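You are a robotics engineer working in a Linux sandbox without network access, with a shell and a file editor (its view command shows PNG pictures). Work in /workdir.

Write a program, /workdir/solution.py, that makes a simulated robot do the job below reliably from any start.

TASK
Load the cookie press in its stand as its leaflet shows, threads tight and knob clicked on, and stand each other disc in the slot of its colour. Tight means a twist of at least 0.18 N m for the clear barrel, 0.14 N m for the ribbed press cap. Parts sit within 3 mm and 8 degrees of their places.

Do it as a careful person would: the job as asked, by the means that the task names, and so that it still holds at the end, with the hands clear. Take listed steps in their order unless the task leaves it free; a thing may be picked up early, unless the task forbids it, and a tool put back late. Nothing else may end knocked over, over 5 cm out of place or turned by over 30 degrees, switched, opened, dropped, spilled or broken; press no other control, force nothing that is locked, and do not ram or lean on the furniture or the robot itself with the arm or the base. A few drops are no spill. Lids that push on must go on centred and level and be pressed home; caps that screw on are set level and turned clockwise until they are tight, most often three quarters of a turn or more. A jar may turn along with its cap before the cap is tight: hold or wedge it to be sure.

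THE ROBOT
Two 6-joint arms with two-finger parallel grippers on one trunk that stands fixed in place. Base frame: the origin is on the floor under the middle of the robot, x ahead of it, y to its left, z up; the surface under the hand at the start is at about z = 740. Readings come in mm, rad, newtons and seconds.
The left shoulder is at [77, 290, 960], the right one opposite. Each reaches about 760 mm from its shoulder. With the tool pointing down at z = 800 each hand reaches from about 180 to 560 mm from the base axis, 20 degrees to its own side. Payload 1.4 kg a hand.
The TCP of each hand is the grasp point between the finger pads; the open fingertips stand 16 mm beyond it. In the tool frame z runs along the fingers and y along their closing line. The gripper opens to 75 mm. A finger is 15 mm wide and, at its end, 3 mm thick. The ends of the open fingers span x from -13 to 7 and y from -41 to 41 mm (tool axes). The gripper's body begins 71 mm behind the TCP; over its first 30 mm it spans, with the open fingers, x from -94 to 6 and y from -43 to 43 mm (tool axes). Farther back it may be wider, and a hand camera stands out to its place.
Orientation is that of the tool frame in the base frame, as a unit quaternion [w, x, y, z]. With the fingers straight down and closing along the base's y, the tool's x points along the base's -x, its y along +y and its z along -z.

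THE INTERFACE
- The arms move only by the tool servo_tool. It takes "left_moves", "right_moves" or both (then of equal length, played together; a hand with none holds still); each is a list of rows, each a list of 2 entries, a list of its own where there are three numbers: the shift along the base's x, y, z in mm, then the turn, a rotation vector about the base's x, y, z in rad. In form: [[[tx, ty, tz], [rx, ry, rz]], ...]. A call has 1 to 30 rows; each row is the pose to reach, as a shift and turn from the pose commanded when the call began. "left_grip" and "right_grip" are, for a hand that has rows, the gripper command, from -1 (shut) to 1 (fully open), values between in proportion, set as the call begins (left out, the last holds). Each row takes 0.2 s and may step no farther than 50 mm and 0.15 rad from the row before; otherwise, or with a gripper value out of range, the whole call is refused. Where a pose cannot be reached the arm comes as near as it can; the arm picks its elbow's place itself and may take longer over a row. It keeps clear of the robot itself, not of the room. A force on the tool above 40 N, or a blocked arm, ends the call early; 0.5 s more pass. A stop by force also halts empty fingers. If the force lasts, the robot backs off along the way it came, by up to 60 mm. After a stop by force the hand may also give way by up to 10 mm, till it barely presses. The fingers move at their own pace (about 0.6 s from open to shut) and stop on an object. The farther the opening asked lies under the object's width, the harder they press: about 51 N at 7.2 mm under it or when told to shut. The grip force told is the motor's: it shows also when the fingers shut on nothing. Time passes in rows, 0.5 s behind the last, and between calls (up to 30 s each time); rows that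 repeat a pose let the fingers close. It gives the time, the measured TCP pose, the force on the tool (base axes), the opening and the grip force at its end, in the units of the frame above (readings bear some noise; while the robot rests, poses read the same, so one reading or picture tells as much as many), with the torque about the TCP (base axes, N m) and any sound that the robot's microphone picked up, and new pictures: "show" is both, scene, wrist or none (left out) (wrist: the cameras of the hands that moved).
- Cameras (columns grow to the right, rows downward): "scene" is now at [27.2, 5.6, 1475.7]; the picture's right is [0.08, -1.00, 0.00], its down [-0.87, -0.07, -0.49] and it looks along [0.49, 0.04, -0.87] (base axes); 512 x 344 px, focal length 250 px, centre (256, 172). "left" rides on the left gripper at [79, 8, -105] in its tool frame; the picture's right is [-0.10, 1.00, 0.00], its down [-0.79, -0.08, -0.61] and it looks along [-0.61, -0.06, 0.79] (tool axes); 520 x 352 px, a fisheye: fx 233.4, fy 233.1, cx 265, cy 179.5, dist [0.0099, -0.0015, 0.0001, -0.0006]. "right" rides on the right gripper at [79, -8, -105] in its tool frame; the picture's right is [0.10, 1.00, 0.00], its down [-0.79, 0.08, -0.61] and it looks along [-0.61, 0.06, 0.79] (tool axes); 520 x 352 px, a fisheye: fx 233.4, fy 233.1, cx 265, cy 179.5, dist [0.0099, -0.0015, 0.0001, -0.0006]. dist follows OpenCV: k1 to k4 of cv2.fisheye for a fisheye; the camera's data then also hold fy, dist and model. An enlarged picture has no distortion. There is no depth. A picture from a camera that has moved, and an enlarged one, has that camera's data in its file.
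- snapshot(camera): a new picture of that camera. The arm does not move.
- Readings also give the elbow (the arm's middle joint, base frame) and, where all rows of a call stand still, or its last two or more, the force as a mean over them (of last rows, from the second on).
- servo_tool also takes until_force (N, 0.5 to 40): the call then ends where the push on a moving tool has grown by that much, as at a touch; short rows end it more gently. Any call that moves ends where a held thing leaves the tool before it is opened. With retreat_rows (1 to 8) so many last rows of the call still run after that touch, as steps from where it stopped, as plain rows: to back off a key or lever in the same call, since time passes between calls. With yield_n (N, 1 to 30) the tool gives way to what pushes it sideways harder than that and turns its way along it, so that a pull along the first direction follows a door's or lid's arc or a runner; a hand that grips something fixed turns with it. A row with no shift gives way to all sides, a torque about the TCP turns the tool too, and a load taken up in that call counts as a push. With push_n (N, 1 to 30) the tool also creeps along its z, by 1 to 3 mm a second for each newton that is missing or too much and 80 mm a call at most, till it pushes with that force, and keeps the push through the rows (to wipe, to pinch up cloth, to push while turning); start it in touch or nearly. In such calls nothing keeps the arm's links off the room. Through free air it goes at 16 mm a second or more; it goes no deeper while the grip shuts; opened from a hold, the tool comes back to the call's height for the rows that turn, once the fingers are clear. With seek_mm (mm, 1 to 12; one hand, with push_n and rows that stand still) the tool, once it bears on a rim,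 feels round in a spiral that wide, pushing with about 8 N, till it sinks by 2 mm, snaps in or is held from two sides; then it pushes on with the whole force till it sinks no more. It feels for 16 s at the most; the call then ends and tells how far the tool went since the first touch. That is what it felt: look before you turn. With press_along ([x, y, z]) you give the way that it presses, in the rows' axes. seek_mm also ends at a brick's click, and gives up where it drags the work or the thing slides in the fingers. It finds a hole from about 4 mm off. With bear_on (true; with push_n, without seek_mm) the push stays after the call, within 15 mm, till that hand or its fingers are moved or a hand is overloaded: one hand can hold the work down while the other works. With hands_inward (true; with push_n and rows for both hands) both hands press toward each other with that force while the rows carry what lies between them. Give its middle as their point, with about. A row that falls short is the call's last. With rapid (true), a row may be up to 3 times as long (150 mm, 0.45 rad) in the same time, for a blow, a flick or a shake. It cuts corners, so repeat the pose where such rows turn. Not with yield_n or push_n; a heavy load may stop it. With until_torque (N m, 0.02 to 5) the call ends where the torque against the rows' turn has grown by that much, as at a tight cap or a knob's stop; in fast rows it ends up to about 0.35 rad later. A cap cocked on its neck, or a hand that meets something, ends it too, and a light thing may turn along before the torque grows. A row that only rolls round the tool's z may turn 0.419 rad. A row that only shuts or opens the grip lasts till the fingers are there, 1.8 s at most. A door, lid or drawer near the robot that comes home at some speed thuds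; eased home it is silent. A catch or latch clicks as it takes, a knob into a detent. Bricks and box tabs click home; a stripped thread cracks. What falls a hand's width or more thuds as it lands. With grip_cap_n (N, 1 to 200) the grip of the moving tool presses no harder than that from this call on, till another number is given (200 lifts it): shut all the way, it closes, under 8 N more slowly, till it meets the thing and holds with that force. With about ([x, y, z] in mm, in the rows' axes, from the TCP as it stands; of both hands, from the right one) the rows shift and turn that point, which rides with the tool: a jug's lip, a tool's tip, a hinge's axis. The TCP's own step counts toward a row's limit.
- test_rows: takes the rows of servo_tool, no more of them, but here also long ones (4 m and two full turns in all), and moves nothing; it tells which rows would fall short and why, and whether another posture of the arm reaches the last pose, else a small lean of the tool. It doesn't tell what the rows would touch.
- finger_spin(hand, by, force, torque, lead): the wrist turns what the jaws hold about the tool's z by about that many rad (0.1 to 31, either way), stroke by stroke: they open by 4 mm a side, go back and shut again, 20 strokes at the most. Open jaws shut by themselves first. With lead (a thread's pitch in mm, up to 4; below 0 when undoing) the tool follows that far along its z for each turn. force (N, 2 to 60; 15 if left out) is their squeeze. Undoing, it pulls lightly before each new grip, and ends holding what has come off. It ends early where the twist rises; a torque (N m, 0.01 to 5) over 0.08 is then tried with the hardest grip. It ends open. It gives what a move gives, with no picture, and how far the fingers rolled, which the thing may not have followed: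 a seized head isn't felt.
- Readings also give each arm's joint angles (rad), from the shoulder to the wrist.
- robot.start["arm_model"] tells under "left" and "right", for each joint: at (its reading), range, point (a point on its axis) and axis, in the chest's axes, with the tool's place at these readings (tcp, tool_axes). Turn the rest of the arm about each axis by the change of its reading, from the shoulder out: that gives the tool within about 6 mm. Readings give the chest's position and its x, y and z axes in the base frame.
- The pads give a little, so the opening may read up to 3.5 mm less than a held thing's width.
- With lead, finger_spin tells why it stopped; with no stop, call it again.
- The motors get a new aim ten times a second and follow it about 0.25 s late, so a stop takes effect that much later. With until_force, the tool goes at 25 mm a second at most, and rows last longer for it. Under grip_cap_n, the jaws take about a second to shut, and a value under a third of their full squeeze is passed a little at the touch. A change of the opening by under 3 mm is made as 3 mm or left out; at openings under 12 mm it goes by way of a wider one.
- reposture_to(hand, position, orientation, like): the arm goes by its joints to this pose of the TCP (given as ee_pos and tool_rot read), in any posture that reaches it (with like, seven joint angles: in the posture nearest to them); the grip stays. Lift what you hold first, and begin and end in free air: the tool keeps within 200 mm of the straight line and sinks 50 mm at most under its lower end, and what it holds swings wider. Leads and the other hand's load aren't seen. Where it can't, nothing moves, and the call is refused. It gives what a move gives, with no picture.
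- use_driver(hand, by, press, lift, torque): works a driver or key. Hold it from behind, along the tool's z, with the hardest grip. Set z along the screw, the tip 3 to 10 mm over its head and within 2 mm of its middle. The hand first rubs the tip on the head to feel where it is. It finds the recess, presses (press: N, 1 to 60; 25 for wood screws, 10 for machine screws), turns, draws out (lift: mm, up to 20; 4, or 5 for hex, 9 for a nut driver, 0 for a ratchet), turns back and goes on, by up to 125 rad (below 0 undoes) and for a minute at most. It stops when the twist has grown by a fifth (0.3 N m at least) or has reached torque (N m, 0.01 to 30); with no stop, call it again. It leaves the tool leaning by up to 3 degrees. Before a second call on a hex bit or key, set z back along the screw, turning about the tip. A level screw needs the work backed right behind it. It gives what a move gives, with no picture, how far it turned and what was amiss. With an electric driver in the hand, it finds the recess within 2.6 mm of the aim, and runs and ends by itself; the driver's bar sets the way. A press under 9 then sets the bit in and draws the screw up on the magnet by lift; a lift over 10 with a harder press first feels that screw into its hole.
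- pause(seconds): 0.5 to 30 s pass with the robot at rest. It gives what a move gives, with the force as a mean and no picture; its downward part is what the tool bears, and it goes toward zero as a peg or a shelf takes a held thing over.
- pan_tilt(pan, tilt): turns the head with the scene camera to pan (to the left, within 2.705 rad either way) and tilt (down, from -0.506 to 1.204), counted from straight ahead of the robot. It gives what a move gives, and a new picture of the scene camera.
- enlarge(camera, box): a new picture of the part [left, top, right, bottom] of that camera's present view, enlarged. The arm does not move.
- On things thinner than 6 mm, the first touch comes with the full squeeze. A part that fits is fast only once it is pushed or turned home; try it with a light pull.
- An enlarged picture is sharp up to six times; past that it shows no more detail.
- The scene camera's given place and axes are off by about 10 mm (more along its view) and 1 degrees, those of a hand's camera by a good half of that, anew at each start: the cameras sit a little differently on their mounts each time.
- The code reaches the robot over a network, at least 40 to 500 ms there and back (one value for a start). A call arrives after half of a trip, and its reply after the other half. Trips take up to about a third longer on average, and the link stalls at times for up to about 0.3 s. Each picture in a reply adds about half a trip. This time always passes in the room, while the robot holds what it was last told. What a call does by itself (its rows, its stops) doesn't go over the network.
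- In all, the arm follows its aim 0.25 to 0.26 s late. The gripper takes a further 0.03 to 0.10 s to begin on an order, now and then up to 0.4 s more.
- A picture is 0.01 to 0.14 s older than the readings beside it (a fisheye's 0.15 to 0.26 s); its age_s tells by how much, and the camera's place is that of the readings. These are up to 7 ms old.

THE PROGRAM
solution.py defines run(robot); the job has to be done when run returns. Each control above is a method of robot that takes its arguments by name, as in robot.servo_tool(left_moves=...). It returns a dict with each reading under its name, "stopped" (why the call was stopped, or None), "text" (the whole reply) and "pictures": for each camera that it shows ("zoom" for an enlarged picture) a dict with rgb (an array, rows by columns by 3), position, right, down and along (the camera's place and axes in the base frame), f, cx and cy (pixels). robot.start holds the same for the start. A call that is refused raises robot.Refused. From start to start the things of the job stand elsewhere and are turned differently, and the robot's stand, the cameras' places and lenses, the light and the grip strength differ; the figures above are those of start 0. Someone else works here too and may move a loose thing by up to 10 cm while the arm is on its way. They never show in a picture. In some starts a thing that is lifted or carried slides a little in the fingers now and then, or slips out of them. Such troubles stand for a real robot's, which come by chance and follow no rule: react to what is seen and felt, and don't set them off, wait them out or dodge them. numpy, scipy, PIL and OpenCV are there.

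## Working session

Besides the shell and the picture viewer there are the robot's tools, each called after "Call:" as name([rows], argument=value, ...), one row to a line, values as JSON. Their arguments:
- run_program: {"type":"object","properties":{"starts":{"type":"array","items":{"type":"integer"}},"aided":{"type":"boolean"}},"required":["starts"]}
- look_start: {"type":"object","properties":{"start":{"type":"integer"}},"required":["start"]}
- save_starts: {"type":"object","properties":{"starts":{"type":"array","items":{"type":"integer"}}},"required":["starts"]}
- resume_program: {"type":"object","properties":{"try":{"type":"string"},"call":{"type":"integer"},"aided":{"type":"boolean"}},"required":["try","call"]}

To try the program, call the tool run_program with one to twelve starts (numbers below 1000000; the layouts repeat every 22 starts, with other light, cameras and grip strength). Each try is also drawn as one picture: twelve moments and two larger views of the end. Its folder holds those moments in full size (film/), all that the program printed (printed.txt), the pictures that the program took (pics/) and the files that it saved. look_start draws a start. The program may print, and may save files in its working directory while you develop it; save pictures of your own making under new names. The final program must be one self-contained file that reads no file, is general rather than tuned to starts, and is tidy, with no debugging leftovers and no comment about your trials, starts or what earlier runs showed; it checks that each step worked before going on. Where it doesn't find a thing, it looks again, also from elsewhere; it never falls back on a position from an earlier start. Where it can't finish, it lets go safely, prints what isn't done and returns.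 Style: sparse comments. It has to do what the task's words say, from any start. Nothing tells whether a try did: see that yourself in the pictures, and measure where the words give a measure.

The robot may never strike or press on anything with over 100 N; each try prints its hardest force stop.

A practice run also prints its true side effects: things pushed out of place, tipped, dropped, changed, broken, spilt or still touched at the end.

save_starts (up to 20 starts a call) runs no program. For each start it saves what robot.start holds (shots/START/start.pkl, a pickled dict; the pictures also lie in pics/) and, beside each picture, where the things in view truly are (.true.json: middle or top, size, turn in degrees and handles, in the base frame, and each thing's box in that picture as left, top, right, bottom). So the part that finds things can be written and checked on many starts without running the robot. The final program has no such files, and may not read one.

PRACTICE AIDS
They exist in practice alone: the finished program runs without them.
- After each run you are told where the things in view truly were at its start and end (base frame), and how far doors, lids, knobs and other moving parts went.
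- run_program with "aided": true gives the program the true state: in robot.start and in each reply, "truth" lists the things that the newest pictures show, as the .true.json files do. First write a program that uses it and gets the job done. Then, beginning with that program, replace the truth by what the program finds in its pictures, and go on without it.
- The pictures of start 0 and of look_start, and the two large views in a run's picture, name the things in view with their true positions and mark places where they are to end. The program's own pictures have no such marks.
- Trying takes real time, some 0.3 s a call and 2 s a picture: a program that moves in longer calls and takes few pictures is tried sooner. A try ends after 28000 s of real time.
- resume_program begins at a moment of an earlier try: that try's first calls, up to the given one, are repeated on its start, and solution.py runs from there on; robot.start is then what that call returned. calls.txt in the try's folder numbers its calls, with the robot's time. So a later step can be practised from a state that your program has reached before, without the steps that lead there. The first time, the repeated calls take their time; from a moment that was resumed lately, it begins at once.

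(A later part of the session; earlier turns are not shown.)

```bash
cd /workdir && sed -n 314,341p src/job.py; cat src/survey.py
```

```text
        wanted = inv(grip.G) @ centre
        off = between(wanted, inv(arm.tool()) @ part.T @ option.like @ centre) * [1, 0, 1, 0, 1, 0]
        arm.load, self.taken = (part, nudge(wanted, off) @ inv(centre)), option
        return True

    def lift(self, arm):
        part, H = arm.load
        rise = rise_over(part, arm.tool() @ H, arm.tool())
        if part.seat is not None:
            rise = max(rise, seat_of(self.world, part)[1] + 10)
        self.world.unseat(part)
        self.belief.touched(arm.side)
        self.must(arm.go(lifted(arm.tool(), 8), lifted(arm.tool(), rise + 4), step=14))

    def let_go(self, arm, grip, rise, hold_still=False):
        part, H = arm.load
        part.T, part.examined, arm.load = arm.tool() @ H, False, None
        if not hold_still:
            self.must(arm.relax())
        self.must(arm.grip(opening_for(grip), grip_cap_n=200))
        self.must(arm.go(lifted(arm.tool(), max(rise, rise_over(part, part.T, arm.tool()))), hold=1))
        self.belief.touched(arm.side)

    def set_down(self, option, T):
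        arm, part = option.arm, option.arm.load[0]

        def tool(h):
            return lifted(T @ option.like @ inv(arm.load[1]), h)
from world import *
from scipy.optimize import linear_sum_assignment

# ranges of: warmth (0 grey, 1 as the table), pinkness, and brightness against the table
TONES = {
    'table': ((0.72, 1.45), (-0.16, 0.2), (-0.7, 0.35)),
    'slate': ((-0.7, 0.25), (-0.25, 0.3), (-2.5, -0.05)),
    'black': ((-0.7, 0.6), (-0.3, 0.4), (-3.5, -0.25)),
    'white': ((-0.5, 0.35), (-0.2, 0.2), (0.22, 1.2)),
    'paper': ((-0.5, 0.25), (-0.14, 0.18), (0.05, 1.2)),
    'milky': ((-0.5, 0.5), (-0.2, 0.2), (-0.15, 0.4)),
    'dough': ((0.45, 1.45), (-0.7, -0.27), (-0.3, 0.9)),
    'grey': ((-0.5, 0.65), (-0.25, 0.3), (-2.0, 1.2)),
    'red': ((0.5, 4), (0.62, 5), (-2.5, 0.3)),
    'green': ((-2, 0.5), (-5, -0.9), (-1, 0.9)),
    'pink': ((-0.6, 0.7), (0.4, 1.8), (-0.5, 0.7)),
    'blue': ((-6, -0.9), (-1.2, 0.8), (-1, 0.8)),
    'yellow': ((1.2, 4), (-2.2, -0.45), (-0.5, 0.9)),
    'orange': ((1.45, 4), (-0.3, 0.85), (-0.6, 0.6)),
}


def chroma(rgb):
    l = np.log(rgb + 8.0)
    return np.stack([l[..., 0] - l[..., 1], l[..., 2] - l[..., 1], l[..., 1]], -1)


def inside(view, uv):
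    return (uv > 1).all(-1) & (uv < [view.w - 2, view.h - 2]).all(-1)


class Palette:
    """Tells colours apart against those of the table and of white things, as one camera shows them."""

    def __init__(self, view, other=None):
        uv = view.px(lattice((250, -350, TABLE), (900, 350, TABLE), 6))
        seen = chroma(sample(smooth(view, 0.8), uv[inside(view, uv)]))
        self.table = np.median(seen[seen[:, 0] - seen[:, 1] > 0.4], 0)
        pale = seen[(seen[:, 2] > self.table[2] + 0.2) & (seen[:, 1] > self.table[1] + 0.15)]
        self.grey = np.median(pale, 0) if len(pale) > 20 else self.table + [-0.22, 0.27, 0.43]
        if other is not None:
            self.grey = self.table + other.grey - other.table

    def tones(self, rgb):
        c = chroma(rgb) - [*self.grey[:2], self.table[2]]
        a, b = (self.table - self.grey)[:2] / np.sum((self.table - self.grey)[:2]**2)
        return c @ np.array([[a, -b, 0], [b, a, 0], [0, 0, 1]])

    def share(self, tones, name):
        low, high = np.array(TONES[name]).T
        return np.clip(np.minimum(tones - low, high - tones) / (0.2, 0.1, 0.16) + 0.5, 0, 1).prod(-1).astype(np.float32)


def cylinder(r, z0, z1):
    return np.vstack([spokes(20) * r + z * UP for z in (z0, z1)])


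def paint(view, T, pieces, corner=(0, 0), size=None):
    """The pixels that convex pieces at T cover."""
    mask = np.zeros(size or (view.h, view.w), np.uint8)
    for piece in pieces:
        uv = ((view.px(apply(T, piece)) - corner) * 8).clip(-3e4, 3e4).astype(np.int32)
        cv2.fillConvexPoly(mask, cv2.convexHull(uv), 255, cv2.LINE_AA, 3)
    return mask.astype(np.float32) / 255


def grown(mask, pixels):
    return cv2.dilate(mask, cv2.getStructuringElement(cv2.MORPH_ELLIPSE, (2 * int(pixels) + 1,) * 2))


class Sheet:
    """One picture of the table, and what has been explained in it."""

    def __init__(self, view, palette):
        self.view, self.palette = view, palette
        self.tones = palette.tones(smooth(view, 0.6))
        self.wood = palette.share(self.tones, 'table')
        self.taken = np.zeros_like(self.wood)

    def scale(self, p):
        return self.view.f / np.linalg.norm(p - self.view.T[:3, 3])

    def claim(self, T, pieces, margin=2):
        self.taken = np.maximum(self.taken, grown(paint(self.view, T, pieces), margin * self.scale(T[:3, 3])))

    def oddness(self, T, pieces):
        """Where pieces of one colour lie in the picture, and how unlike that colour each pixel is."""
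        area = paint(self.view, T, pieces)
        usual = np.median(self.tones[area > 0.5], axis=0) if area.max() > 0.5 else 0
        return area, np.clip(np.linalg.norm((self.tones - usual) / (0.7, 0.45, 0.4), axis=-1) * 2 - 1.5, 0, 1).astype(np.float32)

    def spot(self, tone, pieces, rests, allowed, on_wood=True, stand=None):
        """Places where pieces in one of their resting poses cover a patch of the tone, with a score for each."""
        view, found = self.view, []
        share = self.palette.share(self.tones, tone)
        if stand is not None:
            area, odd = self.oddness(stand, [STAND])
            share = np.where(area > 0.1, odd * (1 - self.wood) if tone in ('black', 'milky', 'grey') else share, share)
        share = share * (1 - self.taken)
        ground = (self.wood if on_wood else 1 - share) * (1 - self.taken) + 0.6 * self.taken - share
        points = np.vstack(pieces)
        middle = (points.min(0) + points.max(0)) / 2
        size = np.ptp(points, axis=0).max()
        gap = np.ones((1 + 2 * int(size * self.scale([450, 0, TABLE]) / 45),) * 2)
        patches = cv2.morphologyEx((share > 0.5).astype(np.uint8), cv2.MORPH_CLOSE, gap)
        _, _, stats, centres = cv2.connectedComponentsWithStats(patches)
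        for box, uv in zip(stats[1:], centres[1:]):
            k = self.scale(view.hit(uv, TABLE))
            if box[4] < 0.02 * (size * k)**2 or not allowed(view.hit(uv, TABLE), max(box[2:4]) / k / 2):
                continue
            for rest in rests:
                anchor = apply(rest, middle)
                T, reach = pose(view.hit(uv, anchor[2]) - anchor) @ rest, max(box[2:4]) // 2 + 3
                for _ in range(3):
                    at = view.px(apply(T, middle))
                    half = int(min(np.abs(view.px(apply(T, points)) - at).max() + 9 * k + 2, 400))
                    corner = at.round() - half
                    body = paint(view, T, pieces, corner, (2 * half + 1,) * 2)
                    band = grown(body, max(6 * k, 2)) - grown(body, 1)
                    crop = [cv2.getRectSubPix(cv2.copyMakeBorder(m, 1, 1, 1, 1, cv2.BORDER_CONSTANT, value=0),
                                              (2 * (half + reach) + 1,) * 2, tuple(at.round() + 1)) for m in (share + 0.5 * self.taken, ground)]
                    score = sum(w * cv2.matchTemplate(c, m / (m.sum() + 1e-6), cv2.TM_CCORR)
                                for w, c, m in zip((0.65, 0.35), crop, (body, band)))
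                    _, best, _, step = cv2.minMaxLoc(score)
                    T = pose(view.hit(at + step - reach, anchor[2]) - anchor) @ rest
                    if best < 0.25 or np.abs(np.array(step) - reach).max() < 3:
                        break
                    reach = reach // 3 + 2
                if allowed(apply(T, middle), 0):
                    found.append((best, T, self))
        return found


def turned(rest, step, span=360):
    return [pose(TABLE * UP, rz(np.radians(a))) @ rest for a in range(0, span, step)]


LEAFLET = np.array([[0, -210, 0], [0, 210, 0], [152, 210, 260], [152, -210, 260]], float)
HOLDER = box((-72, 72), (-32, 32), (0, 18))
STAND = box((-140, 140), (-48, 48), (0, DECK))
RING_WALL = [np.vstack([hexagon(flats, z)[[i - 1, i]] for flats in (56.5, 42) for z in (0, 21)]) for i in range(6)]

# for each part: its tone, the pieces that show it, and the ways it can rest on the table
LOOKS = {
    'press cap': ('red', [cylinder(29, 0, 16)], turned(pose(), 360)),
    'nozzle ring': ('red', RING_WALL, turned(pose(), 15, 60)),
    'tree disc': ('green', [cylinder(24, 0, 3)], turned(pose(18 * UP), 360)),
    'palm knob': ('black', [cylinder(19, 14, 25), cylinder(11.6, 0, 14)], turned(pose(), 360)),
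    'dough log': ('dough', [cylinder(19, 0, 50)], turned(pose(), 360)),
    'clear barrel': ('milky', [cylinder(24, 0, 95)], turned(pose(24 * UP, ry(np.pi / 2)), 12, 180) + turned(pose(), 360)),
    'piston': ('white', [cylinder(20, 0, 6.6)], turned(pose(), 360)),
    **{name: (tone, [cylinder(24, 0, 3)], []) for name, tone in zip(SPARES, ('yellow', 'pink', 'blue', 'orange'))},
}


def leaflet_shape():
    s = Shape()
    a, b, c, d = LEAFLET
    s.fixed = [line(a, b, [-1, 0, -1], COOL, 40), line(c, d, [1, 0, 1], BRIGHT, 10, 0.2)]
    for foot, top, k in ((a, d, -1), (b, c, 1)):
        knee = 0.7 * foot + 0.3 * top
        s.fixed += [line(foot, knee, [0, k, 0], COOL, 12), line(knee, top, [0, k, 0], BRIGHT, 8, 0.3)]
    return s


def holder_shape():
    s = Shape()
    box_sides(s, rectangle(72, 32), 0, 18, BLUE, 14, weight=0.7)
    s.solids = [prism(rectangle(71, 31), 0.4, 17.6)]
    s.fixed = [outline(rectangle(2.6, 23, (x, 0)) + 18 * UP, DARK, 5, 0.5)[np.r_[2, 5:10, 12, 15:20]] for x in POCKETS]
    return s


FINE = (6, 4, 2.5, 1.5, 1, 0.6)


def best_of(found, shape, prior, keep=4, reaches=(6, 4, 2.5, 2, 1.5), trust=0.4, leaning=False):
    """Fits the likeliest places to the edges in the picture; gives score, pose and sheet of the best."""
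    results, free = [], np.array([1, 1, leaning, leaning, leaning, 1])
    for score, T, sheet in sorted(found, key=lambda f: -f[0])[:keep]:
        if score > 0.35:
            fix = refine(shape, [sheet.view], T, prior, reaches=reaches)
            results.append((score + trust * fix.support, nudge(T, between(T, fix.T) * free * (fix.support > 0.3)), sheet))
    return max(results, key=lambda r: r[0], default=(0.0, None, None))


HUES = {'star disc': -25, 'heart disc': 70, 'fish disc': 180, 'shell disc': 12}


def hue_of(palette, view, points, weaker=65):
    """The strongest colour among these points, as warmth and pinkness."""
    uv = view.px(points)
    ok = inside(view, uv)
    if ok.sum() < 0.5 * len(uv):
        return np.zeros(2)
    tones = palette.tones(sample(smooth(view, 0.6), uv[ok]))[:, :2]
    strength = np.linalg.norm(tones, axis=1)
    return tones[strength >= np.percentile(strength, weaker)].mean(0)


def pair_up(names, hues):
    """Which of the hues belongs to each of the named discs."""
    wanted = np.array([spokes(1, np.radians(HUES[n]))[0, :2] for n in names])
    hues = np.array(hues)
    rows, columns = linear_sum_assignment(-wanted @ (hues / np.maximum(np.linalg.norm(hues, axis=1, keepdims=True), 0.5)).T)
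    return {names[r]: c for r, c in zip(rows, columns)}


def rim_hue(palette, view, T):
    """The colour of the near rim of a disc that stands at T, low enough to have its stand behind it."""
    eye = apply(inv(T), view.T[:3, 3]) * [1, 1, 0]
    rim = spokes(90) * 23
    rim = rim[(np.abs(rim @ T[2, :3] + 3) < 6) & (rim @ np.cross(T[2, :3], UP) * (eye @ np.cross(T[2, :3], UP)) > 0)]
    return hue_of(palette, view, apply(T, np.vstack([rim + z * UP for z in np.arange(-2.5, 6, 0.5)])), 85)


def tone_share(palette, view, points, blocks, tone):
    """How many of those of the points that are in sight show the tone."""
    uv = view.px(points[~hidden(points, view.T[:3, 3], blocks)])
    uv = uv[inside(view, uv)]
    return palette.share(palette.tones(sample(smooth(view, 0.8), uv)), tone).mean() if len(uv) > 3 else np.nan


def suits(name, hue):
    return hue @ spokes(1, np.radians(HUES[name]))[0, :2] > max(0.75 * np.linalg.norm(hue), 0.4)


def in_area(p, margin):
    return 150 - margin < p[0] < 850 + margin and -560 - margin < p[1] < 560 + margin


class Survey:
    """Reads the head camera's pictures into the world."""

    def __init__(self, robot, world):
        self.robot, self.world, self.belief = robot, world, world.belief
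        self.stand_shape, self.holder_shape = stand_shape(), holder_shape()
        self.pictures = self.sheets = self.claims = self.palette = None

    def shoot(self, pan):
        wide = self.robot.pan_tilt(pan=pan, tilt=1.03)['pictures']['scene']
        view = View(wide)
        self.pictures = [wide]
        for sides in ((-60, 480), (-480, 60)):
            uv = view.px(box((180, 780), sides, (TABLE, TABLE + 30)))
            low, high = np.maximum(uv.min(0), 0), np.minimum(uv.max(0), [view.w, view.h])
            self.pictures.append(self.robot.enlarge(camera='scene', box=np.r_[low, high].round().tolist())['pictures']['zoom'])

    def camera(self, x=None):
        return nudge(View(self.pictures[0]).T, (self.belief.x if x is None else x)[Belief.HEAD])

    def read(self, *held):
        views = [View(p, self.camera()) for p in self.pictures]
        self.palette = self.palette or Palette(views[0])
        self.sheets, self.claims = [Sheet(v, self.palette) for v in views], []
        self.find_leaflet()
        self.find_table()
        if not self.find_stand():
            return False
        self.find_holder()
        parts = [p for p in map(self.world.parts.get, LOOKS) if p not in held]
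        self.fill_pockets([p for p in parts if not p.astray], self.hue_at)
        for part in sorted(parts, key=lambda p: p.astray):
            if part not in self.world.pockets.values():
                self.find_part(part)
        self.fill_pockets([p for p in parts if p.T is None and not p.disowned], self.hue_at)
        self.find_clutter()
        return True

    def claim(self, T, pieces, margin=2):
        self.claims.append((T, pieces, margin))
        for sheet in self.sheets:
            sheet.claim(T, pieces, margin)

    def close_up(self, points):
        uv = self.sheets[0].view.px(points)
        half = np.maximum(np.ptp(uv, axis=0).max() / 2 + 8, 30) * np.array([1.5, 1])
        middle = np.clip((uv.min(0) + uv.max(0)) / 2, half, self.pictures[0]['rgb'].shape[1::-1] - half)
        reply = self.robot.enlarge(camera='scene', box=np.r_[middle - half, middle + half].round().tolist())
        return View(reply['pictures']['zoom'], self.camera())

    def spots(self, tone, pieces, rests):
        return [f for sheet in self.sheets[1:] for f in sheet.spot(tone, pieces, rests, self.on_table)]

    def on_table(self, p, margin):
        return in_area(p, margin) and cv2.pointPolygonTest(self.world.table, tuple(p[:2]), True) > -margin - 5

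    def find_leaflet(self):
        rests = [pose(TABLE * UP, rz(a)) for a in np.arange(-0.3, 0.31, 0.1)]
        found = self.sheets[0].spot('paper', [LEAFLET], rests, lambda p, m: 400 < p[0] < 1500 and abs(p[1]) < 700, False)
        score, T, _ = best_of(found, leaflet_shape(), spread(25, 2, 1.5, 8), reaches=(60, 40, 25, 14, 9, 6))
        if score > 0.6:
            board = np.array([(-6 + 152 * a, y, 262 * a) for a in np.linspace(0, 1, 22) for y in np.linspace(-215, 215, 30)])
            self.world.fixtures['leaflet'] = apply(T, board)
            self.claim(T, [LEAFLET], 5)

    def find_table(self):
        sheet = self.sheets[0]
        wood = (sheet.wood > 0.5) & (sheet.tones[..., 2] > -0.28)
        wood = cv2.morphologyEx(wood.astype(np.uint8), cv2.MORPH_OPEN, np.ones((3, 3)))
        _, labels = cv2.connectedComponents(wood)
        uv = sheet.view.px(lattice((280, -300, TABLE), (600, 300, TABLE), 20)).astype(int)
        top = np.bincount(labels[uv[:, 1], uv[:, 0]], minlength=2)[1:].argmax() + 1
        P = sheet.view.hit(np.argwhere(labels == top)[:, ::-1], TABLE)
        self.world.table = cv2.convexHull(P[(P[:, 0] < 1100) & (np.abs(P[:, 1]) < 900), :2].astype(np.float32))

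    def find_stand(self):
        wide = self.sheets[0]
        found = sorted(wide.spot('slate', [STAND], turned(pose(), 10, 180), self.on_table), key=lambda f: -f[0])[:2]
        views = [s.view for s in self.sheets[1:]]
        placed_parts = [s for p in self.world.parts.values() if p.seat is not None for s in placed(p.T, [p.planes])]
        unsure = spread(15, 20, 1, 6) if self.belief.stand0 is None else spread(8, 2, 0.3, 6)
        fixes = [refine(self.stand_shape, views, T @ pose(R=rz(a)), unsure, placed_parts, (9, 9, 6, 4, 2.5, 2, 1.5))
                 for score, T, _ in found if score > 0.45 for a in (0, np.pi)]
        best = max(fixes, key=lambda f: f.count, default=None)
        if best is None or best.support < 0.3:
            return False
        if self.belief.stand0 is None or np.linalg.norm(between(self.belief.stand(), best.T) * [1, 1, 0, 0, 0, 150]) > 9:
            self.belief.reset_stand(level(best.T))
            prior, update = self.belief.sight(self.camera, self.belief.stand, np.zeros((6, 6)))
            update(refine(self.stand_shape, views, best.T, prior, placed_parts, (2.5, 2, 1.5), self.belief.stand()))
            for sheet in self.sheets:
                sheet.view.T = self.camera()
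        stand = self.belief.stand()
        self.world.settle()
        for part in self.world.lodgers.values():
            self.claim(part.T, [part.body], 3)
        self.claim(stand, [cylinder(38, 0, 30) + SOCKET * [1, 1, 0]], 3)
        for sheet in self.sheets:
            sheet.claim(stand, [STAND], 3)
        if not self.world.slots:
            hues = [max((hue_of(self.palette, v, apply(stand, spokes(16) * 8 + [x, -36, DECK])) for v in views),
                        key=np.linalg.norm) for x in SLOTS]
            self.world.slots = pair_up(list(HUES), hues)
        return True

    def find_holder(self):
        world = self.world
        score, T, sheet = best_of(self.spots('white', [HOLDER], turned(pose(), 10, 180)), self.holder_shape, spread(5, 1, 0.3, 6))
        if score > 0.65 and world.holder is None:
            world.holder = level(T)
        elif score > 0.65:
            T = level(T if T[:3, 0] @ world.holder[:3, 0] > 0 else T @ pose(R=rz(np.pi)))
            x, y, _, _, _, turn = np.abs(between(pose(), inv(world.holder) @ T))
            if x > 45 or y > 12 or turn > 0.12:
                world.holder = T
        if world.holder is not None:
            self.claim(world.holder, [HOLDER, box((-57, 57), (-22, 22), (18, 53))])

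    def hue_at(self, T):
        face = np.vstack([spokes(24) * r + 1.5 * UP for r in (15, 20, 23)])
        return max((hue_of(self.palette, s.view, apply(T, face[face[:, 0] < -4])) for s in self.sheets[1:]), key=np.linalg.norm)

    def fill_pockets(self, parts, hue_at):
        """Looks for the loose discs among these parts in the holder's free pockets."""
        world = self.world
        lost = [p.name for p in parts if p.name in HUES and world.loose(p) and world.holder is not None]
        free = [k for k in range(4) if k not in world.pockets and lost]
        hues = [hue_at(world.holder @ pocket(k)) for k in free]
        for name, i in pair_up(lost, hues).items() if lost else ():
            if suits(name, hues[i]):
                world.pockets[free[i]] = world.parts[name]
        world.settle()

    def find_part(self, part):
        tone, pieces, rests = LOOKS[part.name]
        if part.seat is None and part.astray:
            self.seek(part, [s.view for s in self.sheets], self.close_up, self.palette)
        elif part.seat is None:
            score, T, _ = best_of(self.spots(tone, pieces, rests), part.shape, spread(5, 1, 0.3, 6))
            part.found_at(T if score > 0.6 else None)
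        if part.T is not None:
            self.claim(part.T, pieces + [cylinder(7, 0, part.height)], 3)

    def seek(self, part, views, close_up, palette):
        """Looks closely for a part that may lie any way up, on the table or on the stand."""
        tone, pieces, usual = LOOKS[part.name]
        if part.name == 'piston':
            tone, pieces = 'grey', pieces + [cylinder(6, 7, 67)]
        stand = self.belief.stand()

        def borne(T):
            x, y, _ = np.abs(apply(inv(stand), part.centre(T)))
            return (x < 143 and y < 51) == (apply(T, part.body)[:, 2].min() > TABLE + DECK - 3)

        def spots(view, leans, step, allowed):
            sheet = Sheet(view, palette)
            for claim in self.claims:
                sheet.claim(*claim)
            rests = [pose((TABLE + z) * UP) @ part.resting(lean, yaw) for z in (0, DECK) for lean in leans
                     for yaw in range(0, 360 if lean % 180 else 1 + 59 * (len(part.likes) == 6), step)]
            rests += usual if part.name == 'tree disc' else []
            return [f for f in sheet.spot(tone, pieces, rests, allowed, False, stand) if borne(f[1])]

        rough, results = [f for view in views for f in spots(view, part.rests, 30, self.on_table) if f[0] > 0.42], []
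        askew = range(20, 91 if part.either_way else 170, 20)
        for _ in range(4):
            if rough and max((r[0] for r in results), default=0) < 1.25:
                T = max(rough, key=lambda f: f[0])[1]
                rough = [f for f in rough if np.linalg.norm(part.centre(f[1]) - part.centre(T)) > 45]
                view, near = close_up(apply(T, part.body)), lambda p, m: np.linalg.norm(p - part.centre(T)) < 70 + m
                found = spots(view, part.rests, 15, near)
                for rest in {tuple(f[1][2, 2:].round(1)) for f in found}:
                    alike = [f for f in found if tuple(f[1][2, 2:].round(1)) == rest]
                    results.append(best_of(alike, part.shape, spread(5, 2, 3, 8), 6, FINE, 0.8))
                if max((r[0] for r in results), default=0) < 1.25:
                    score, S, sheet = best_of(spots(view, askew, 24, near), part.shape, spread(5, 3, 10, 10), 12, FINE, 0.8, True)
                    results.append((score - 0.12, S, sheet))
        score, T, _ = max(results, key=lambda r: r[0], default=(0, None, None))
        part.results = results
        part.found_at(T if score > {'milky': 0.8, 'dough': 0.95}.get(tone, 1.0) else None)
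        part.rivals = [S for s, S, _ in results if s > max(score - 0.22, 0.5) and S is not T
                       and np.linalg.norm(part.centre(S) - part.centre(T)) < 45]

    def find_clutter(self):
        """Whatever else stands on the table, as high as its outline in the picture allows."""
        low = []
        self.world.track_rest()
        if self.world.rest is not None:
            self.claim(self.world.rest, [cylinder(30, 0, 18)], 4)
            low.append(apply(self.world.rest, np.vstack([shell(30, 0, 3), shell(12, 3, 15)])))
        coaster = [cylinder(34, 0, 4)]
        for score, T, _ in self.spots('white', coaster, turned(pose(), 360)):
            if score > 0.65:
                self.claim(T, coaster, 4)
                low.append(apply(T, shell(34, 0, 4)))
        sheet = self.sheets[0]
        other = cv2.blur(((sheet.wood < 0.3) & (sheet.taken < 0.3)).astype(np.float32), (2, 2))
        ground = lattice((210, -600, TABLE), (900, 700, TABLE), 9)
        ground = ground[[cv2.pointPolygonTest(self.world.table, tuple(p[:2]), True) > 14 for p in ground]]
        columns = ground[:, None] + np.arange(1, 150, 9)[:, None] * UP
        filled = np.cumprod(sample(other, sheet.view.px(columns))[..., 0] > 0.6, axis=1).astype(bool)
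        self.world.fixtures['clutter'] = np.vstack([columns[filled]] + low)


def thread_scores(view, T):
    """How well the barrel's end at the origin of T shows a thread that starts 1.5 or 3 mm in, for each angle of that start."""
    eye = apply(inv(T), view.T[:3, 3])
    a, z = np.arctan2(eye[1], eye[0]) + np.radians(np.arange(-50, 51, 2)), np.arange(-6, 18, 0.1)[:, None]
    wall = np.stack(np.broadcast_arrays(24 * np.cos(a), 24 * np.sin(a), z), -1)
    strip = sample(smooth(view, 1.0, True), view.px(apply(T, wall)))
    step = np.median(np.linalg.norm(strip[6:106] - strip[:100], axis=2), axis=1)
    rim = np.argmax(step > 0.5 * step.max())
    rim += step[rim:rim + 6].argmax() + 3
    blue = strip[..., 2]
    lines = np.tanh((blue - np.maximum(np.roll(blue, 13, 0), np.roll(blue, -13, 0))) / 12)
    helix = rim + ((a / (2 * np.pi) - np.arange(60)[:, None] / 60) % 1 * 30).round().astype(int)
    return [np.max([(lines[helix + k, np.arange(len(a))] + lines[helix + k + 30, np.arange(len(a))]).mean(1)
                    for k in (gap - 3, gap, gap + 3)], axis=0) for gap in (15, 30)]


def uprightness(part, foot_view, top_view):
    """Above zero if the barrel's ends are as its pose has them: the thread starts farther from the rim at the top."""
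    right = wrong = 0
    for T in swivelled(part.T, part.centre(), range(-4, 5)):
        foot = thread_scores(foot_view, T)
        top = np.roll(np.flip(thread_scores(top_view, T @ part.flip), 1), 1, 1)
        right, wrong = max(right, (foot[0] + top[1]).max()), max(wrong, (foot[1] + top[0]).max())
    return right - wrong
```

```bash
cd /workdir && cat src/world.py src/plan.py
```

```text
from arm import *
from copy import copy
from functools import lru_cache


def shell(r, z0, z1, gap=7.0):
    """Points over the side and top of an upright cylinder."""
    rings = [(r, z) for z in np.linspace(z0, z1, int((z1 - z0) / gap) + 2)] + [(a, z1) for a in np.arange(0, r - 3, gap)]
    return np.vstack([spokes(int(6.3 * a / gap) + 1) * a + z * UP for a, z in rings])


def lattice(low, high, gap):
    axes = [np.linspace(a, b, int(np.ceil((b - a) / gap)) + 1) for a, b in zip(low, high)]
    return np.stack(np.meshgrid(*axes), -1).reshape(-1, 3)


def level(T):
    return pose([*T[:2, 3], TABLE], rz(np.arctan2(T[1, 0], T[0, 0])))


FACE = np.array([(x, z) for z in np.arange(15.35, -8, -0.5)
                 for x in np.arange(4.75, np.interp(z, [-34, 1, 15.6], [-49, -21.3, -6]), -0.5)])


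TILTS = (0, 8, 16, 24, 32, 38, 44, 48, 52, -12)
STEEP = (57, 62, -30, -38, -46, -54, -62)
ACROSS = (-90, -75, 75, 90)


class Grip:
    """A way to hold a part: the tool's pose in the part's frame, and the width between the pads."""

    def __init__(self, G, width, tilt, kind, risk=0.0):
        self.G, self.width, self.tilt, self.kind = G, width, tilt, kind
        self.cost = (min(abs(tilt), 90 - abs(tilt)) / 40)**2 + risk

    def moved(self, T):
        other = copy(self)
        other.G = T @ self.G
        return other

    def holds(self, opening):
        return max(self.width - 4.5, 1) < opening < self.width + 3


def from_above(width, low, high, tilts=TILTS, yaw=0, risk=0.0):
    """The pads hold an upright part between two heights, their lowest corner at low."""
    grips = []
    for tilt in tilts:
        R = hand(0, tilt)
        P = FACE[:, :1] * R[:, 0] + FACE[:, 1:] * R[:, 2]
        z = low + 0.25 - P[:, 2].min()
        touching = P[P[:, 2] + z <= min(high, low + 9)]
        grips.append(Grip(pose(R=rz(np.radians(yaw))) @ pose([-touching[:, 0].mean(), 0, z], R), width, tilt, 'above', risk))
    return grips


def from_side(width, z, tilts, pad=(-0.5, 0, 11), risk=2.5):
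    """A point of the pads lies on the part's axis at height z."""
    return [Grip(pose(z * UP - hand(0, tilt) @ pad, hand(0, tilt)), width, tilt, 'side', risk) for tilt in tilts]


def by_faces(depth):
    return Grip(pose([24 - depth + 15.6, 0, 1.5], np.array([[0, 0, -1], [-1, 0, 0], [0, 1, 0]])), 3.0, 0, 'faces')


class Part:
    """rests gives the height of the part's middle for each lean, in degrees, at which it can rest."""

    def __init__(self, name, shape, cover, rests, force, turns=24, either_way=False):
        self.name, self.shape, self.rests, self.force, self.either_way = name, shape, rests, force, either_way
        self.radius, _, self.height = np.max(cover, axis=0)
        self.points = np.vstack([shell(*c) for c in cover])
        self.body = np.vstack([spokes(12) * r * 1.02 + z * UP for r, *ends in cover for z in ends])
        self.planes = solid(self.body)
        self.cover = [drum(r + 1, a, b) for r, a, b in cover]
        self.flip = pose(self.height * UP, rx(np.pi))
        self.likes = [pose(R=rz(2 * np.pi * k / turns)) for k in range(turns)]
        if either_way:
            self.likes += [S @ self.flip for S in self.likes]
        self.T = self.seat = self.slot = None
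        self.grips, self.rivals = [], []
        self.home = self.sent = self.astray = self.cocked = self.examined = self.ends_known = self.disowned = False

    def centre(self, T=None):
        return apply(self.T if T is None else T, self.height / 2 * UP)

    def doubtful(self):
        """Whether this is the barrel lying on its side, with its top not yet told from its foot."""
        return self.name == 'clear barrel' and self.T is not None and abs(self.T[2, 2]) < 0.5 and not self.ends_known

    def found_at(self, T):
        same = self.T is not None and T is not None and np.linalg.norm(self.centre() - self.centre(T)) < 15
        self.ends_known &= same and abs(T[:3, 2] @ self.T[:3, 2]) > 0.9
        self.T = T @ self.flip if self.ends_known and T[:3, 2] @ self.T[:3, 2] < 0 else T
        self.examined = False

    def resting(self, lean, yaw=0):
        T = pose(R=rz(np.radians(yaw)) @ ry(np.radians(lean))) @ pose(-self.height / 2 * UP)
        return pose(self.rests.get(lean, -apply(T, self.body)[:, 2].min()) * UP) @ T


SPARES = {'star disc': WARM, 'heart disc': BLUE, 'fish disc': COOL, 'shell disc': WARM}


def make_parts():
    def any_side(width, low, high, middle):
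        return from_above(width, low, high) + from_above(width, low, high, STEEP, risk=2.5) + from_side(width, middle, ACROSS)

    ring = Part('nozzle ring', ring_shape(), [(32, 0, 21)], {0: 10.5, 90: 28.3, 180: 10.5}, 25, 6)
    ring.grips = from_above(56.5, 10.5, 21, yaw=30) + from_above(65, 10.5, 21, (44, 48, 52, -38, -46), risk=4) + from_side(65, 10.5, ACROSS)
    tree = Part('tree disc', disc_shape(GREEN), [(24, 0, 3)], {0: 1.5}, 12)
    tree.grips = from_above(48, 0.3, 3)
    barrel = Part('clear barrel', barrel_shape(), [(24, 0, 95)], {0: 47.5, 90: 24}, 40)
    barrel.grips = from_above(48, 74, 95) + from_side(48, 66, (-62, -54, -46, 46, 54, 62), (-1, 0, 8), 0) + from_side(48, 50, ACROSS)
    dough = Part('dough log', dough_shape(), [(19.5, 0, 50)], {0: 25, 90: 19.5}, 4, either_way=True)
    dough.grips = any_side(39, 38, 47, 25)
    piston = Part('piston', piston_shape(), [(20, 0, 7), (6, 7, 67), (4, 67, 78)], {0: 39, 103: 12.7}, 25)
    piston.grips = from_above(12, 53, 67) + from_side(12, 55, (-62, -54, 54, 60, 66)) + from_side(12, 40, ACROSS)
    cap = Part('press cap', cap_shape(), [(29, 0, 17)], {0: 8.5, 90: 29, 180: 8.5}, 40)
    cap.grips = any_side(58, 3, 15, 8)
    knob = Part('palm knob', knob_shape(), [(11.6, 0, 14), (19, 14, 24), (9, 24, 28)], {0: 14, 63: 16.8, 90: 19, 180: 14}, 40)
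    knob.grips = any_side(38, 12.5, 23.4, 18.5)
    for part, grips in ((ring, ring.grips), (barrel, barrel.grips), (cap, cap.grips), (knob, any_side(38, 3.5, 14, 9.5))):
        part.grips = part.grips + [g.moved(part.flip) for g in grips if abs(g.tilt) < 70]
    spares = [Part(name, disc_shape(colour), [(24, 0, 3)], {0: 1.5, 90: 24}, 15, 48, True) for name, colour in SPARES.items()]
    for spare in spares:
        spare.grips = [by_faces(13)] + from_side(48, 1.5, (-90, -75, -60, -52, -45, -38, 38, 45, 52, 60, 75), risk=0.7)
        spare.grips += from_above(48, 0.3, 3, (0, 16, 32, 38, 44), risk=1.5)
    return {p.name: p for p in (ring, tree, barrel, dough, piston, cap, knob, *spares)}


def box(x, y, z):
    return np.array([(a, b, c) for a in x for b in y for c in z], float)


class Hull:
    """Convex pieces, for quick distances to points."""

    def __init__(self, pieces):
        planes = [solid(p) for p in pieces]
        self.planes, self.first = np.vstack(planes), np.cumsum([0] + [len(p) for p in planes[:-1]])
        self.corners = np.vstack(pieces)

    def distance(self, P):
        return np.maximum.reduceat(P @ self.planes[:, :3].T + self.planes[:, 3], self.first, axis=1).min(initial=99)


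@lru_cache(None)
def hand_hull(width, side):
    sections = [(15.6, -6, 3), (1, -21.5, 5), (-11, -31, 7), (-34, -49, 15.5), (-71, -90, 30)]
    pieces = [np.vstack([box((back, 5), (k * width / 2, k * (width / 2 + thick)), (z,)) for z, back, thick in pair])
              for k in (-1, 1) for pair in (sections[:2], sections[1:4], sections[3:])]
    y = 8 if side == 'left' else -8
    camera = apply(pose((79, y, -105), ry(-0.66)), box((-16, 16), (-16, 16), (-29, 2)))
    return Hull(pieces + [box((-100, 12), (-52, 52), (-135, -65)), box((-85, -3), (-42, 42), (-205, -135)),
                          camera, box((0, 85), (y / 2 - 13, y / 2 + 13), (-140, -104))])


POCKETS = 36.0 * np.arange(4) - 54


def standing(x, z):
    """A disc on its rim with its middle at x and height z, facing along x."""
    return pose([x - 1.5, 0, z], ry(np.pi / 2))


def pocket(k):
    return standing(POCKETS[k], 29)


class World:
    """Where everything is, as far as it is known."""

    def __init__(self, belief):
        self.belief, self.parts = belief, make_parts()
        self.fixtures = {'robot': np.vstack([lattice((160, -430, 760), (160, 430, 895), 15),
                                             lattice((0, -430, 895), (160, 430, 895), 20)])}
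        self.stand_points = np.vstack([lattice((-140, -48, DECK), (140, 48, DECK), 8),
                                       spokes(36) * 36 + SOCKET + 8 * UP])
        self.holder = self.table = self.rest = None
        self.slots, self.lodgers, self.pockets = {}, {}, {}

    def settle(self):
        """Parts that sit in the stand or the holder go along with it."""
        for part in self.parts.values():
            if part.seat is not None:
                part.T = self.belief.stand() @ part.seat
        for k, part in self.pockets.items():
            part.T = self.holder @ pocket(k)

    def loose(self, part):
        return part.seat is None and part not in self.pockets.values()

    def track_rest(self):
        """The disc rest is known by the tree disc that lies on it."""
        disc = self.parts['tree disc']
        if disc.T is not None and disc.seat is None and abs(disc.T[2, 3] - TABLE - 18) < (1.5 if disc.astray else 5):
            self.rest = level(disc.T)

    def on_rest(self, part):
        return self.rest is not None and part.T is not None and np.linalg.norm(part.centre() - apply(self.rest, 19.5 * UP)) < 14

    def unseat(self, part):
        part.T = part.seat = None
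        self.lodgers, self.pockets = ({k: p for k, p in places.items() if p is not part}
                                      for places in (self.lodgers, self.pockets))

    def obstacles(self, *leave):
        stand = apply(self.belief.stand(), self.stand_points)
        for p in leave:
            if p.astray and p.T is not None and p.seat is None:
                stand = stand[(np.linalg.norm(stand - p.centre(), axis=1) > 55) | (stand[:, 2] > apply(p.T, p.body)[:, 2].min() + 4)]
        clouds = [*self.fixtures.values(), stand]
        if self.holder is not None:
            clouds.append(apply(self.holder, lattice((-72, -32, 18), (72, 32, 18), 8)))
        return np.vstack(clouds + [apply(p.T, p.points) for p in self.parts.values()
                                   if p.T is not None and p not in leave])

    def screens(self, part):
        """The solids that may hide a part from a hand's camera."""
        solids = placed(self.belief.stand(), [prism(rectangle(140, 48), 0, DECK - 2.5)])
        if self.holder is not None:
            solids += placed(self.holder, [prism(rectangle(72, 32), 0, 15.5)])
        return solids + [s for p in self.parts.values() if p.T is not None and p is not part
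                         and np.linalg.norm(p.centre() - part.centre()) < 200 for s in placed(p.T, p.cover)]


def clearance(side, q, T, width, points, load=None):
    """Room between the obstacles and an arm whose tool is at T. load is a held part with its pose in the tool."""
    hull = hand_hull(int(width), side)
    near = points[np.abs(points - apply(T, (-20, 0, -60))).max(1) < 260]
    P = apply(inv(T), near)
    heights = apply(T, hull.corners)[:, 2] - TABLE
    room = [hull.distance(P[np.abs(P - (0, 0, -95)).max(1) < 150]), heights[hull.corners[:, 2] < -20].min()]
    if heights.min() < -0.6:
        return heights.min()
    joints = fk(side, q)[1]
    for centre in (joints[3], joints[4], 0.7 * joints[3] + 0.3 * joints[2]):
        room.append(np.linalg.norm(near - centre, axis=1).min(initial=199) - 48)
    if load is not None:
        part, H = load
        P = apply(inv(H), P)
        P = P[np.abs(P).max(1) < 140]
        room += [(P @ part.planes[:, :3].T + part.planes[:, 3]).max(1).min(initial=99),
                 apply(T @ H, part.body)[:, 2].min() - TABLE]
    return min(room)


def strain(q, spare):
    """How awkward a posture is; infinite if it can't be taken."""
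    margin = np.minimum(q - LOW, HIGH - q).min()
    if spare < 1 or margin < 0.04:
        return np.inf
    stretch = (max(55 - spare, 0) / 25)**2 + (max(9 - spare, 0) / 4)**2
    return stretch + (max(0.2 - margin, 0) / 0.12)**2 + 0.25 * q[5]**2 + 0.8 * q[4]**2


def opening_for(grip):
    return float(np.clip(grip.width + 19, 27, 75))


def pose_cost(arm, T, width, points, rise, limit=np.inf):
    """The cost of having the tool at T and of coming down to it from rise above."""
    if T[2, 2] > -0.35:
        return np.inf
    stops = [(S, *arm.joints(S, rough=True)) for S in (T, pose(rise * UP) @ T)]
    cost = max(strain(q, spare + 5 * i) for i, (_, q, spare) in enumerate(stops)) + 3 * T[2, 1]**2
    if cost >= limit:
        return np.inf
    room = min(clearance(arm.side, q, S, width, points) for S, q, _ in stops)
    return np.inf if room < 2.5 else cost + (max(13 - room, 0) / 5)**2


def unseen(arm, tool, part, screens):
    """The share of a resting part that the hand's camera can't see."""
    return hidden(apply(part.T, part.body), (tool @ arm.mount)[:3, 3], screens).mean()


def raised(arm, T, z):
    """Joint readings for the tool at height z or higher over T, drawn toward the shoulder where it must be."""
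    inward = (SH[arm.side] - T[:3, 3]) * [1, 1, 0]
    for back in (0, 30, 60, 100, 150, 200):
        q, spare = arm.joints(pose(max(z - T[2, 3], 0) * UP + back * inward / np.linalg.norm(inward)) @ T, rough=True)
        q = np.clip(q, LOW + 0.04, HIGH - 0.04)
        if spare > 12:
            break
    return q


WAYS = np.vstack([UP, spokes(8), (spokes(8) + UP) * 0.7])


def route(arm, goal, width, points, load=None):
    """Joint stops that bring the arm to the goal clear of everything, or None."""
    def place(q):
        return arm.tool_at(q, rough=True)

    def room(q):
        return clearance(arm.side, q, place(q), width, points, load)

    def way_out(q):
        stops = [q]
        while room(stops[-1]) < 26 and len(stops) < 9:
            steps = [np.clip(arm.joints(pose(12 * d) @ place(stops[-1]), rough=True)[0], LOW + 0.02, HIGH - 0.02) for d in WAYS]
            stops.append(max(steps, key=room))
        return stops

    def free(stops, wanted, slope):
        fine = [q for a, b in zip(stops, stops[1:]) for q in np.linspace(a, b, int(np.abs(b - a).max() / 0.04) + 2)[1:]]
        spots = np.array([place(q)[:3, 3] for q in fine])
        needs = np.minimum(wanted, np.minimum(*(r - 1 + slope * np.linalg.norm(spots - T[:3, 3], axis=1) for r, T in ends)))
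        return all(room(fine[i]) >= needs[i] for i in np.argsort(np.arange(len(fine)) % 4, kind='stable'))

    def links(first, last):
        yield []
        for z in (830, 860, 895, 935, 980, 1030):
            a, b, middle = (raised(arm, place(q), z) for q in (first, last, (first + last) / 2))
            yield from ([middle], [a], [b], [a, b], [a, middle, b])
        rng = np.random.default_rng(0)
        for _ in range(40):
            a, b = (raised(arm, T, T[2, 3] + rng.uniform(0, 90)) for T in map(place, (first, last)))
            yield [a, np.clip((a + b) / 2 + [0, -0.5, 0, 0, 0, 0] + rng.normal(0, 0.25, 6), LOW + 0.1, HIGH - 0.1), b]

    ends = [(room(q), place(q)) for q in (arm.q, goal)]
    for escape, wanted, slope in ((False, 22, 0.2), (True, 22, 0.12), (True, 11, 0.03)):
        out, back = (way_out(q) if escape else [q] for q in (arm.q, goal))
        for via in links(out[-1], back[-1]):
            if free(out + via + back[::-1], wanted, slope):
                return out[1:] + via + back[::-1]
    return None
from survey import *

# for each part of the press: the height of its seat above the deck, and how far above that it first meets a rim
STACK = {'nozzle ring': (0.0, 8.0), 'tree disc': (6.5, 14.5), 'clear barrel': (9.5, 11.5), 'dough log': (9.5, 95.0),
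         'piston': (59.5, 45.0), 'press cap': (93.5, 33.0), 'palm knob': (126.5, 11.0)}
# parts that are let go above their seat, as the fingers can't follow them in
SHORT = {'tree disc': 14.6, 'dough log': 58.5}
TWIST = {'clear barrel': 0.18, 'press cap': 0.14}
FASTENED = (*TWIST, 'palm knob')
PITCH = 3.0
TIPS = box((-6, 5), (-20, 20), (15.6,))


def seat_of(world, part, slot=None):
    """A part's place in the stand's frame, and how far above it the part first meets a rim."""
    if part.name in HUES:
        return standing(SLOTS[world.slots[part.name] if slot is None else slot], 32), 14.0
    height, entry = STACK[part.name]
    return pose(SOCKET + height * UP), entry


def rise_over(part, T, tool):
    """How far to lift the tool so that its fingertips are well above the part at T."""
    return apply(T, part.body)[:, 2].max() + 26 - apply(tool, (0, 0, 15.6))[2]


class Option:
    def __init__(self, cost, arm, grip, like):
        self.cost, self.arm, self.grip, self.like = cost, arm, grip, like


def options_at(arms, part, T, points, grips, rise=None, drawback=lambda arm, tool: 0):
    """For each arm and grip, the best way to have the part in hand at T."""
    table = {}
    for arm in arms:
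        for grip in grips:
            best = Option(np.inf, arm, grip, None)
            for like in part.likes:
                tool = T @ like @ grip.G
                cost = pose_cost(arm, tool, opening_for(grip), points, rise or rise_over(part, T, tool), best.cost)
                if cost < best.cost:
                    cost += drawback(arm, tool)
                if cost < best.cost:
                    best = Option(cost, arm, grip, like)
            if best.like is not None:
                best.cost += grip.cost
                table[arm, grip] = best
    return table


def take_options(world, arms, part, points):
    def drawback(arm, tool):
        if apply(tool, TIPS)[:, 2].min() < apply(part.T, part.body)[:, 2].min() - 2 and not world.on_rest(part):
            return np.inf
        return 4 * unseen(arm, lifted(tool, rise_over(part, part.T, tool)), part, screens)**2 if world.loose(part) else 0

    screens = world.screens(part)
    return options_at(arms, part, part.T, points, part.grips, drawback=drawback)


def stroke_range(arm, part, grip, T, points):
    """The turns in degrees, either way from the part's pose T, that the hand can make with it."""
    ends = []
    for way in (1, -1):
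        angle = 0
        while abs(angle) < 100 and pose_cost(arm, swivelled(T, T[:3, 3], [angle + 10 * way])[0] @ grip.G,
                                             opening_for(grip), points, 0) < 4.5:
            angle += 10 * way
        ends.append(angle)
    return ends


def seat_options(world, arms, part, slot=None):
    seat, entry = seat_of(world, part, slot)
    short = SHORT.get(part.name, 0)
    T, points = pose((short + 11) * UP) @ world.belief.stand() @ seat, world.obstacles(part)
    table = options_at(arms, part, T, points, [g for g in part.grips if g.kind == 'above' or part.name not in FASTENED], entry - short + 8)
    for o in table.values():
        if part.name in TWIST:
            o.cost += (70 / max(np.ptp(stroke_range(o.arm, part, o.grip, T @ o.like, points)), 10))**2
        if part.name in FASTENED:
            o.cost += (o.grip.tilt / 40)**4
    return table


def free_spots(world, arms, part, radius):
    """A few open places on the table: one for both arms, and one nearer to each."""
    points = world.obstacles(part)
    grid = np.array([p for p in lattice((260, -420, TABLE), (600, 420, TABLE), 20)
                     if cv2.pointPolygonTest(world.table, tuple(p[:2]), True) > 55])
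    room = cKDTree(points[:, :2]).query(grid[:, :2])[0] - radius
    crowding = (np.maximum(55 - room, 0) / 18)**2 + 1e3 * (room < 14)
    far = [((np.linalg.norm((grid - SH[a.side])[:, :2], axis=1) - 400) / 90)**2 for a in arms]
    spots = []
    for cost in (np.maximum(*far), np.maximum(*far), *far):
        cost = cost + crowding + sum(1e3 * (np.linalg.norm(grid - s, axis=1) < 70) for s in spots)
        if cost.min() < 1e3:
            spots.append(grid[cost.argmin()])
    return spots


class Move:
    """One carry: to the part's seat, or to a stop on the way, which is a pose on the table or a slot of the stand."""

    def __init__(self, here, there, extra=0.0, spot=None, slot=None):
        costs = {k: here[k].cost + there[k].cost for k in here if k in there}
        best = min(costs, key=costs.get, default=None)
        self.cost, self.take, self.leave = costs.get(best, np.inf) + extra, here.get(best), there.get(best)
        self.spot, self.slot = spot, slot


def cheapest(moves):
    return min(moves, key=lambda m: m.cost, default=Move({}, {}))


def other_slots(world, part):
    """The free slots in which a disc may wait: not its own, nor the one that is needed to clear its own."""
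    k = world.slots[part.name]
    while world.lodgers.get(k, part) is not part:
        k = world.slots[world.lodgers[k].name]
    return [j for j in range(4) if j not in world.lodgers and j != k]


def stops_for(world, arms, part, points, any_way):
    """Places to leave a part at on its way, each with its options there and what stopping there costs."""
    stops, rests = [], [pose()]
    if part.name in HUES:
        owners = {world.slots[name]: world.parts[name] for name in HUES}
        stops = [(seat_options(world, arms, part, k), dict(slot=k, extra=3.5 + 3 * (owners[k].seat is not None)))
                 for k in other_slots(world, part)]
        rests = rests if any_way and part.astray else []
    elif any_way and (part.astray or part.name == 'clear barrel'):
        rests += [part.resting(lean, yaw) for lean in part.rests if 80 < lean < 110 for yaw in range(0, 360, 30)]
        rests += [part.flip] if 180 in part.rests or part.name == 'clear barrel' else []
    places = [free_spots(world, arms, part, part.radius + extra) for extra in (0, 30)]
    spots = [pose(p) @ rest for rest in rests for p in places[int(abs(rest[2, 2]) < 0.5)]]
    if part.name in HUES and part.astray and world.rest is not None and not any(map(world.on_rest, world.parts.values())):
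        spots.append(lifted(world.rest, 18))
    return stops + [(options_at(arms, part, T, points, part.grips), dict(spot=T, extra=3.5)) for T in spots]


def plan_move(world, arms, part, here=None, aside=False):
    """The next carry of a part. Aside, it is to a stop in any case; a doubtful barrel is laid where it can be seen."""
    points = world.obstacles(part)
    here = here or take_options(world, arms, part, points)
    if part.doubtful():
        lying = cheapest(Move(here, stop, **kind) for stop, kind in stops_for(world, arms, part, points, True)
                         if abs(kind['spot'][2, 2]) < 0.5)
        if lying.cost < 30:
            return lying
    there = seat_options(world, arms, part)
    best = cheapest([] if aside else [Move(here, there)])
    for any_way, bearable in ((False, 5), (True, 1e3)):
        if best.cost > bearable:
            stops = stops_for(world, arms, part, points, any_way)
            onward = [Move(stop, there).cost + kind['extra'] for stop, kind in stops]
            hops = np.array([[Move(stop, other).cost + kind['extra'] for other, _ in stops] for stop, kind in stops])
            for _ in stops[:3]:
                onward = np.minimum(onward, (hops + onward).min(1))
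            best = cheapest([best] + [Move(here, stop, **dict(kind, extra=c)) for (stop, kind), c in zip(stops, onward)])
    return best


def hemmed_in(world, arms, part):
    """Whether the finished press will stand in the way of taking this spare disc."""
    press = [world.parts[name] for name in STACK]
    tower = [apply(world.belief.stand() @ seat_of(world, p)[0], p.points) for p in press]
    points = world.obstacles(part, *press)
    free, later = (min((o.cost for o in options_at(arms, part, part.T, P, part.grips[:1]).values()), default=np.inf)
                   for P in (points, np.vstack([points] + tower)))
    return later > free + 2


def in_the_way(world, arms, part):
    """The loose parts that had better go before the hand goes for this one."""
    def cost(gone):
        options = options_at(arms, part, part.T, world.obstacles(part, *gone), part.grips).values()
        return min((o.cost for o in options), default=99) + 2.5 * len(gone)

    distance = {p: np.linalg.norm(p.centre() - part.centre()) for p in world.parts.values()
                if p is not part and p.T is not None and p.seat is None}
    gone = [p for p in sorted(distance, key=distance.get) if distance[p] < 280] if cost([]) > 5 else []
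    for p in gone[::-1]:
        gone = min([q for q in gone if q is not p], gone, key=cost)
    return min([], gone, key=cost)
```

```bash
cd /workdir && . dev/env; cat dev/env; sed -n 285,313p src/job.py; cat dev/t_pocket.py; cut -c1-200 runs/036_start87/notes.txt | awk '$1>=325 && $1<=345'
```

```text
        elif part in self.world.pockets.values():
            self.see_spare(arm, part)
        else:
            look(3.5 if part.examined else 7.0)
        if np.linalg.norm(between(planned, tool()) * [1, 1, 1, 80, 80, 80]) > 16:
            return False
        thin = part.height < 5 and grip.kind == 'above' and part.seat is None
        if thin and part.T[2, 2]**2 > 0.99 and not self.world.on_rest(part):
            self.touch_down(arm, tool, apply(inv(grip.G), 1.5 * UP), look)
        else:
            self.must(arm.go(lifted(tool(), rise - 16), step=9, hold=1))
            arm.trim(PADS, apply(tool(), PADS), 2, 3)
            self.must(arm.go(tool(), step=7, hold=2))
            if thin:
                look(1.0)
            for _ in range(4):
                if abs(between(tool(), arm.tool())[2]) > (0.9 if thin else 2):
                    self.must(arm.go(lifted(tool(), 12), hold=1))
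                    self.must(arm.go(tool(), step=5, hold=2))
            arm.relax()
            arm.trim(PADS, apply(tool(), PADS), 1.2, 4)
        self.note('at grasp', between(tool(), arm.tool()))
        arm.grip(0, grip_cap_n=part.force)
        self.note('gripped', arm.width, arm.reply[arm.side + '_grasp_force'], between(tool(), arm.tool()))
        if not grip.holds(arm.width):
            arm.grip(opening_for(grip), grip_cap_n=200)
            part.disowned = True
            raise Trouble(f'the fingers missed the {part.name}')
        centre = pose(grip.G[:3, 3] * [0, 0, 1] if grip.kind != 'faces' else grip.G[:3, 3])
import sys;sys.path[:0]=['/workdir/src','/workdir/dev']
from devjob import *
from rec import load
rows=[]
P=make_parts()
for d in sorted(glob.glob('/workdir/runs/02[457]_*')):
    try:
        st=sorted(glob.glob(d+'/state_*'));data=pickle.load(open(st[0],'rb'))[0]
    except Exception as e: continue
    pal={a['side']:a['palette'] for a in data[4:6]}
    log=load(d)
    with open(d+'/fits.pkl','rb') as f:
        while True:
            try: n,name,vd,T,was,blocks,ex=pickle.load(f)
            except EOFError: break
            if name!='holder' or ex['support']<0.4: continue
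            v=View.__new__(View);v.__dict__.update(vd)
            tr={x['name']:np.array(x['centre']) for x in log[n][2].get('truth') or [] if x['name'] in HUES}
            hold=[x for x in log[n][2].get('truth') or [] if 'holder' in x['name']]
            if not hold: continue
            off=np.array(hold[0]['centre'])[:2]-T[:2,3]
            for k in range(4):
                S=T@pocket(k);c=apply(S,1.5*UP)
                uv=v.px(c)
                if not((uv>30).all() and (uv<[v.w-30,v.h-30]).all()): continue
                who=[m for m,p in tr.items() if np.linalg.norm(p[:2]-off-c[:2])<9 and abs(p[2]-769)<3]
                h=rim_hue(pal[str(ex['arm']['side'])],v,S)
                bl=[s for s in blocks if not (s@np.r_[c,1]<0).all()]+placed(T,[prism(rectangle(71,31),0.4,17.6)])
                fix=refine(P['fish disc'].shape,[v],S,spread(0.7,0.5,1.5,1),bl,(1.5,1,0.6,0.5),plain=True)
                rows.append((who[0] if who else 'none',*h,fix.support,fix.count,d[-11:],n,k))
pickle.dump(rows,open('/tmp/pocket.pkl','wb'))
for w in list(HUES)+['none']:
    A=np.array([r[1:5] for r in rows if r[0]==w],float)
    print(w,len(A));print(np.percentile(np.c_[A,np.hypot(A[:,0],A[:,1]),(np.degrees(np.arctan2(A[:,1],A[:,0]))+90)%360-90],[0,2,10,50,90,98,100],axis=0).round(2).T)
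325   588 down [-1.1 -0.8 -0.2|0.1 0.3 -0.2] [3.1, 0.9, 2.4] []
326   590 pressed [-0.3 -0.0 -0.7|0.0 0.5 0.1] [-2.6, -2.5, 3.8] []
330   593 stand sup 0.76/75 [-0.6 -0.5 0.7|-0.0 0.1 0.2]
330   593 seated heart disc sup 0.68/36 [0.1 0.4 0.4|0.0 0.0 0.1]
330   593 == save heart disc
330   593 == save fish disc
330   593 plan fish disc right faces 0 0.01 0.07 None None
332   599 holder sup 0.88/99 [3.1 -1.1 -0.8|-0.1 -0.1 -0.1]
332   599 hue [-0.2, 0.1]
332   599 TROUBLE the fish disc is not where it was
341   606 survey {'fish disc': False}
341   606 == save fish disc
```

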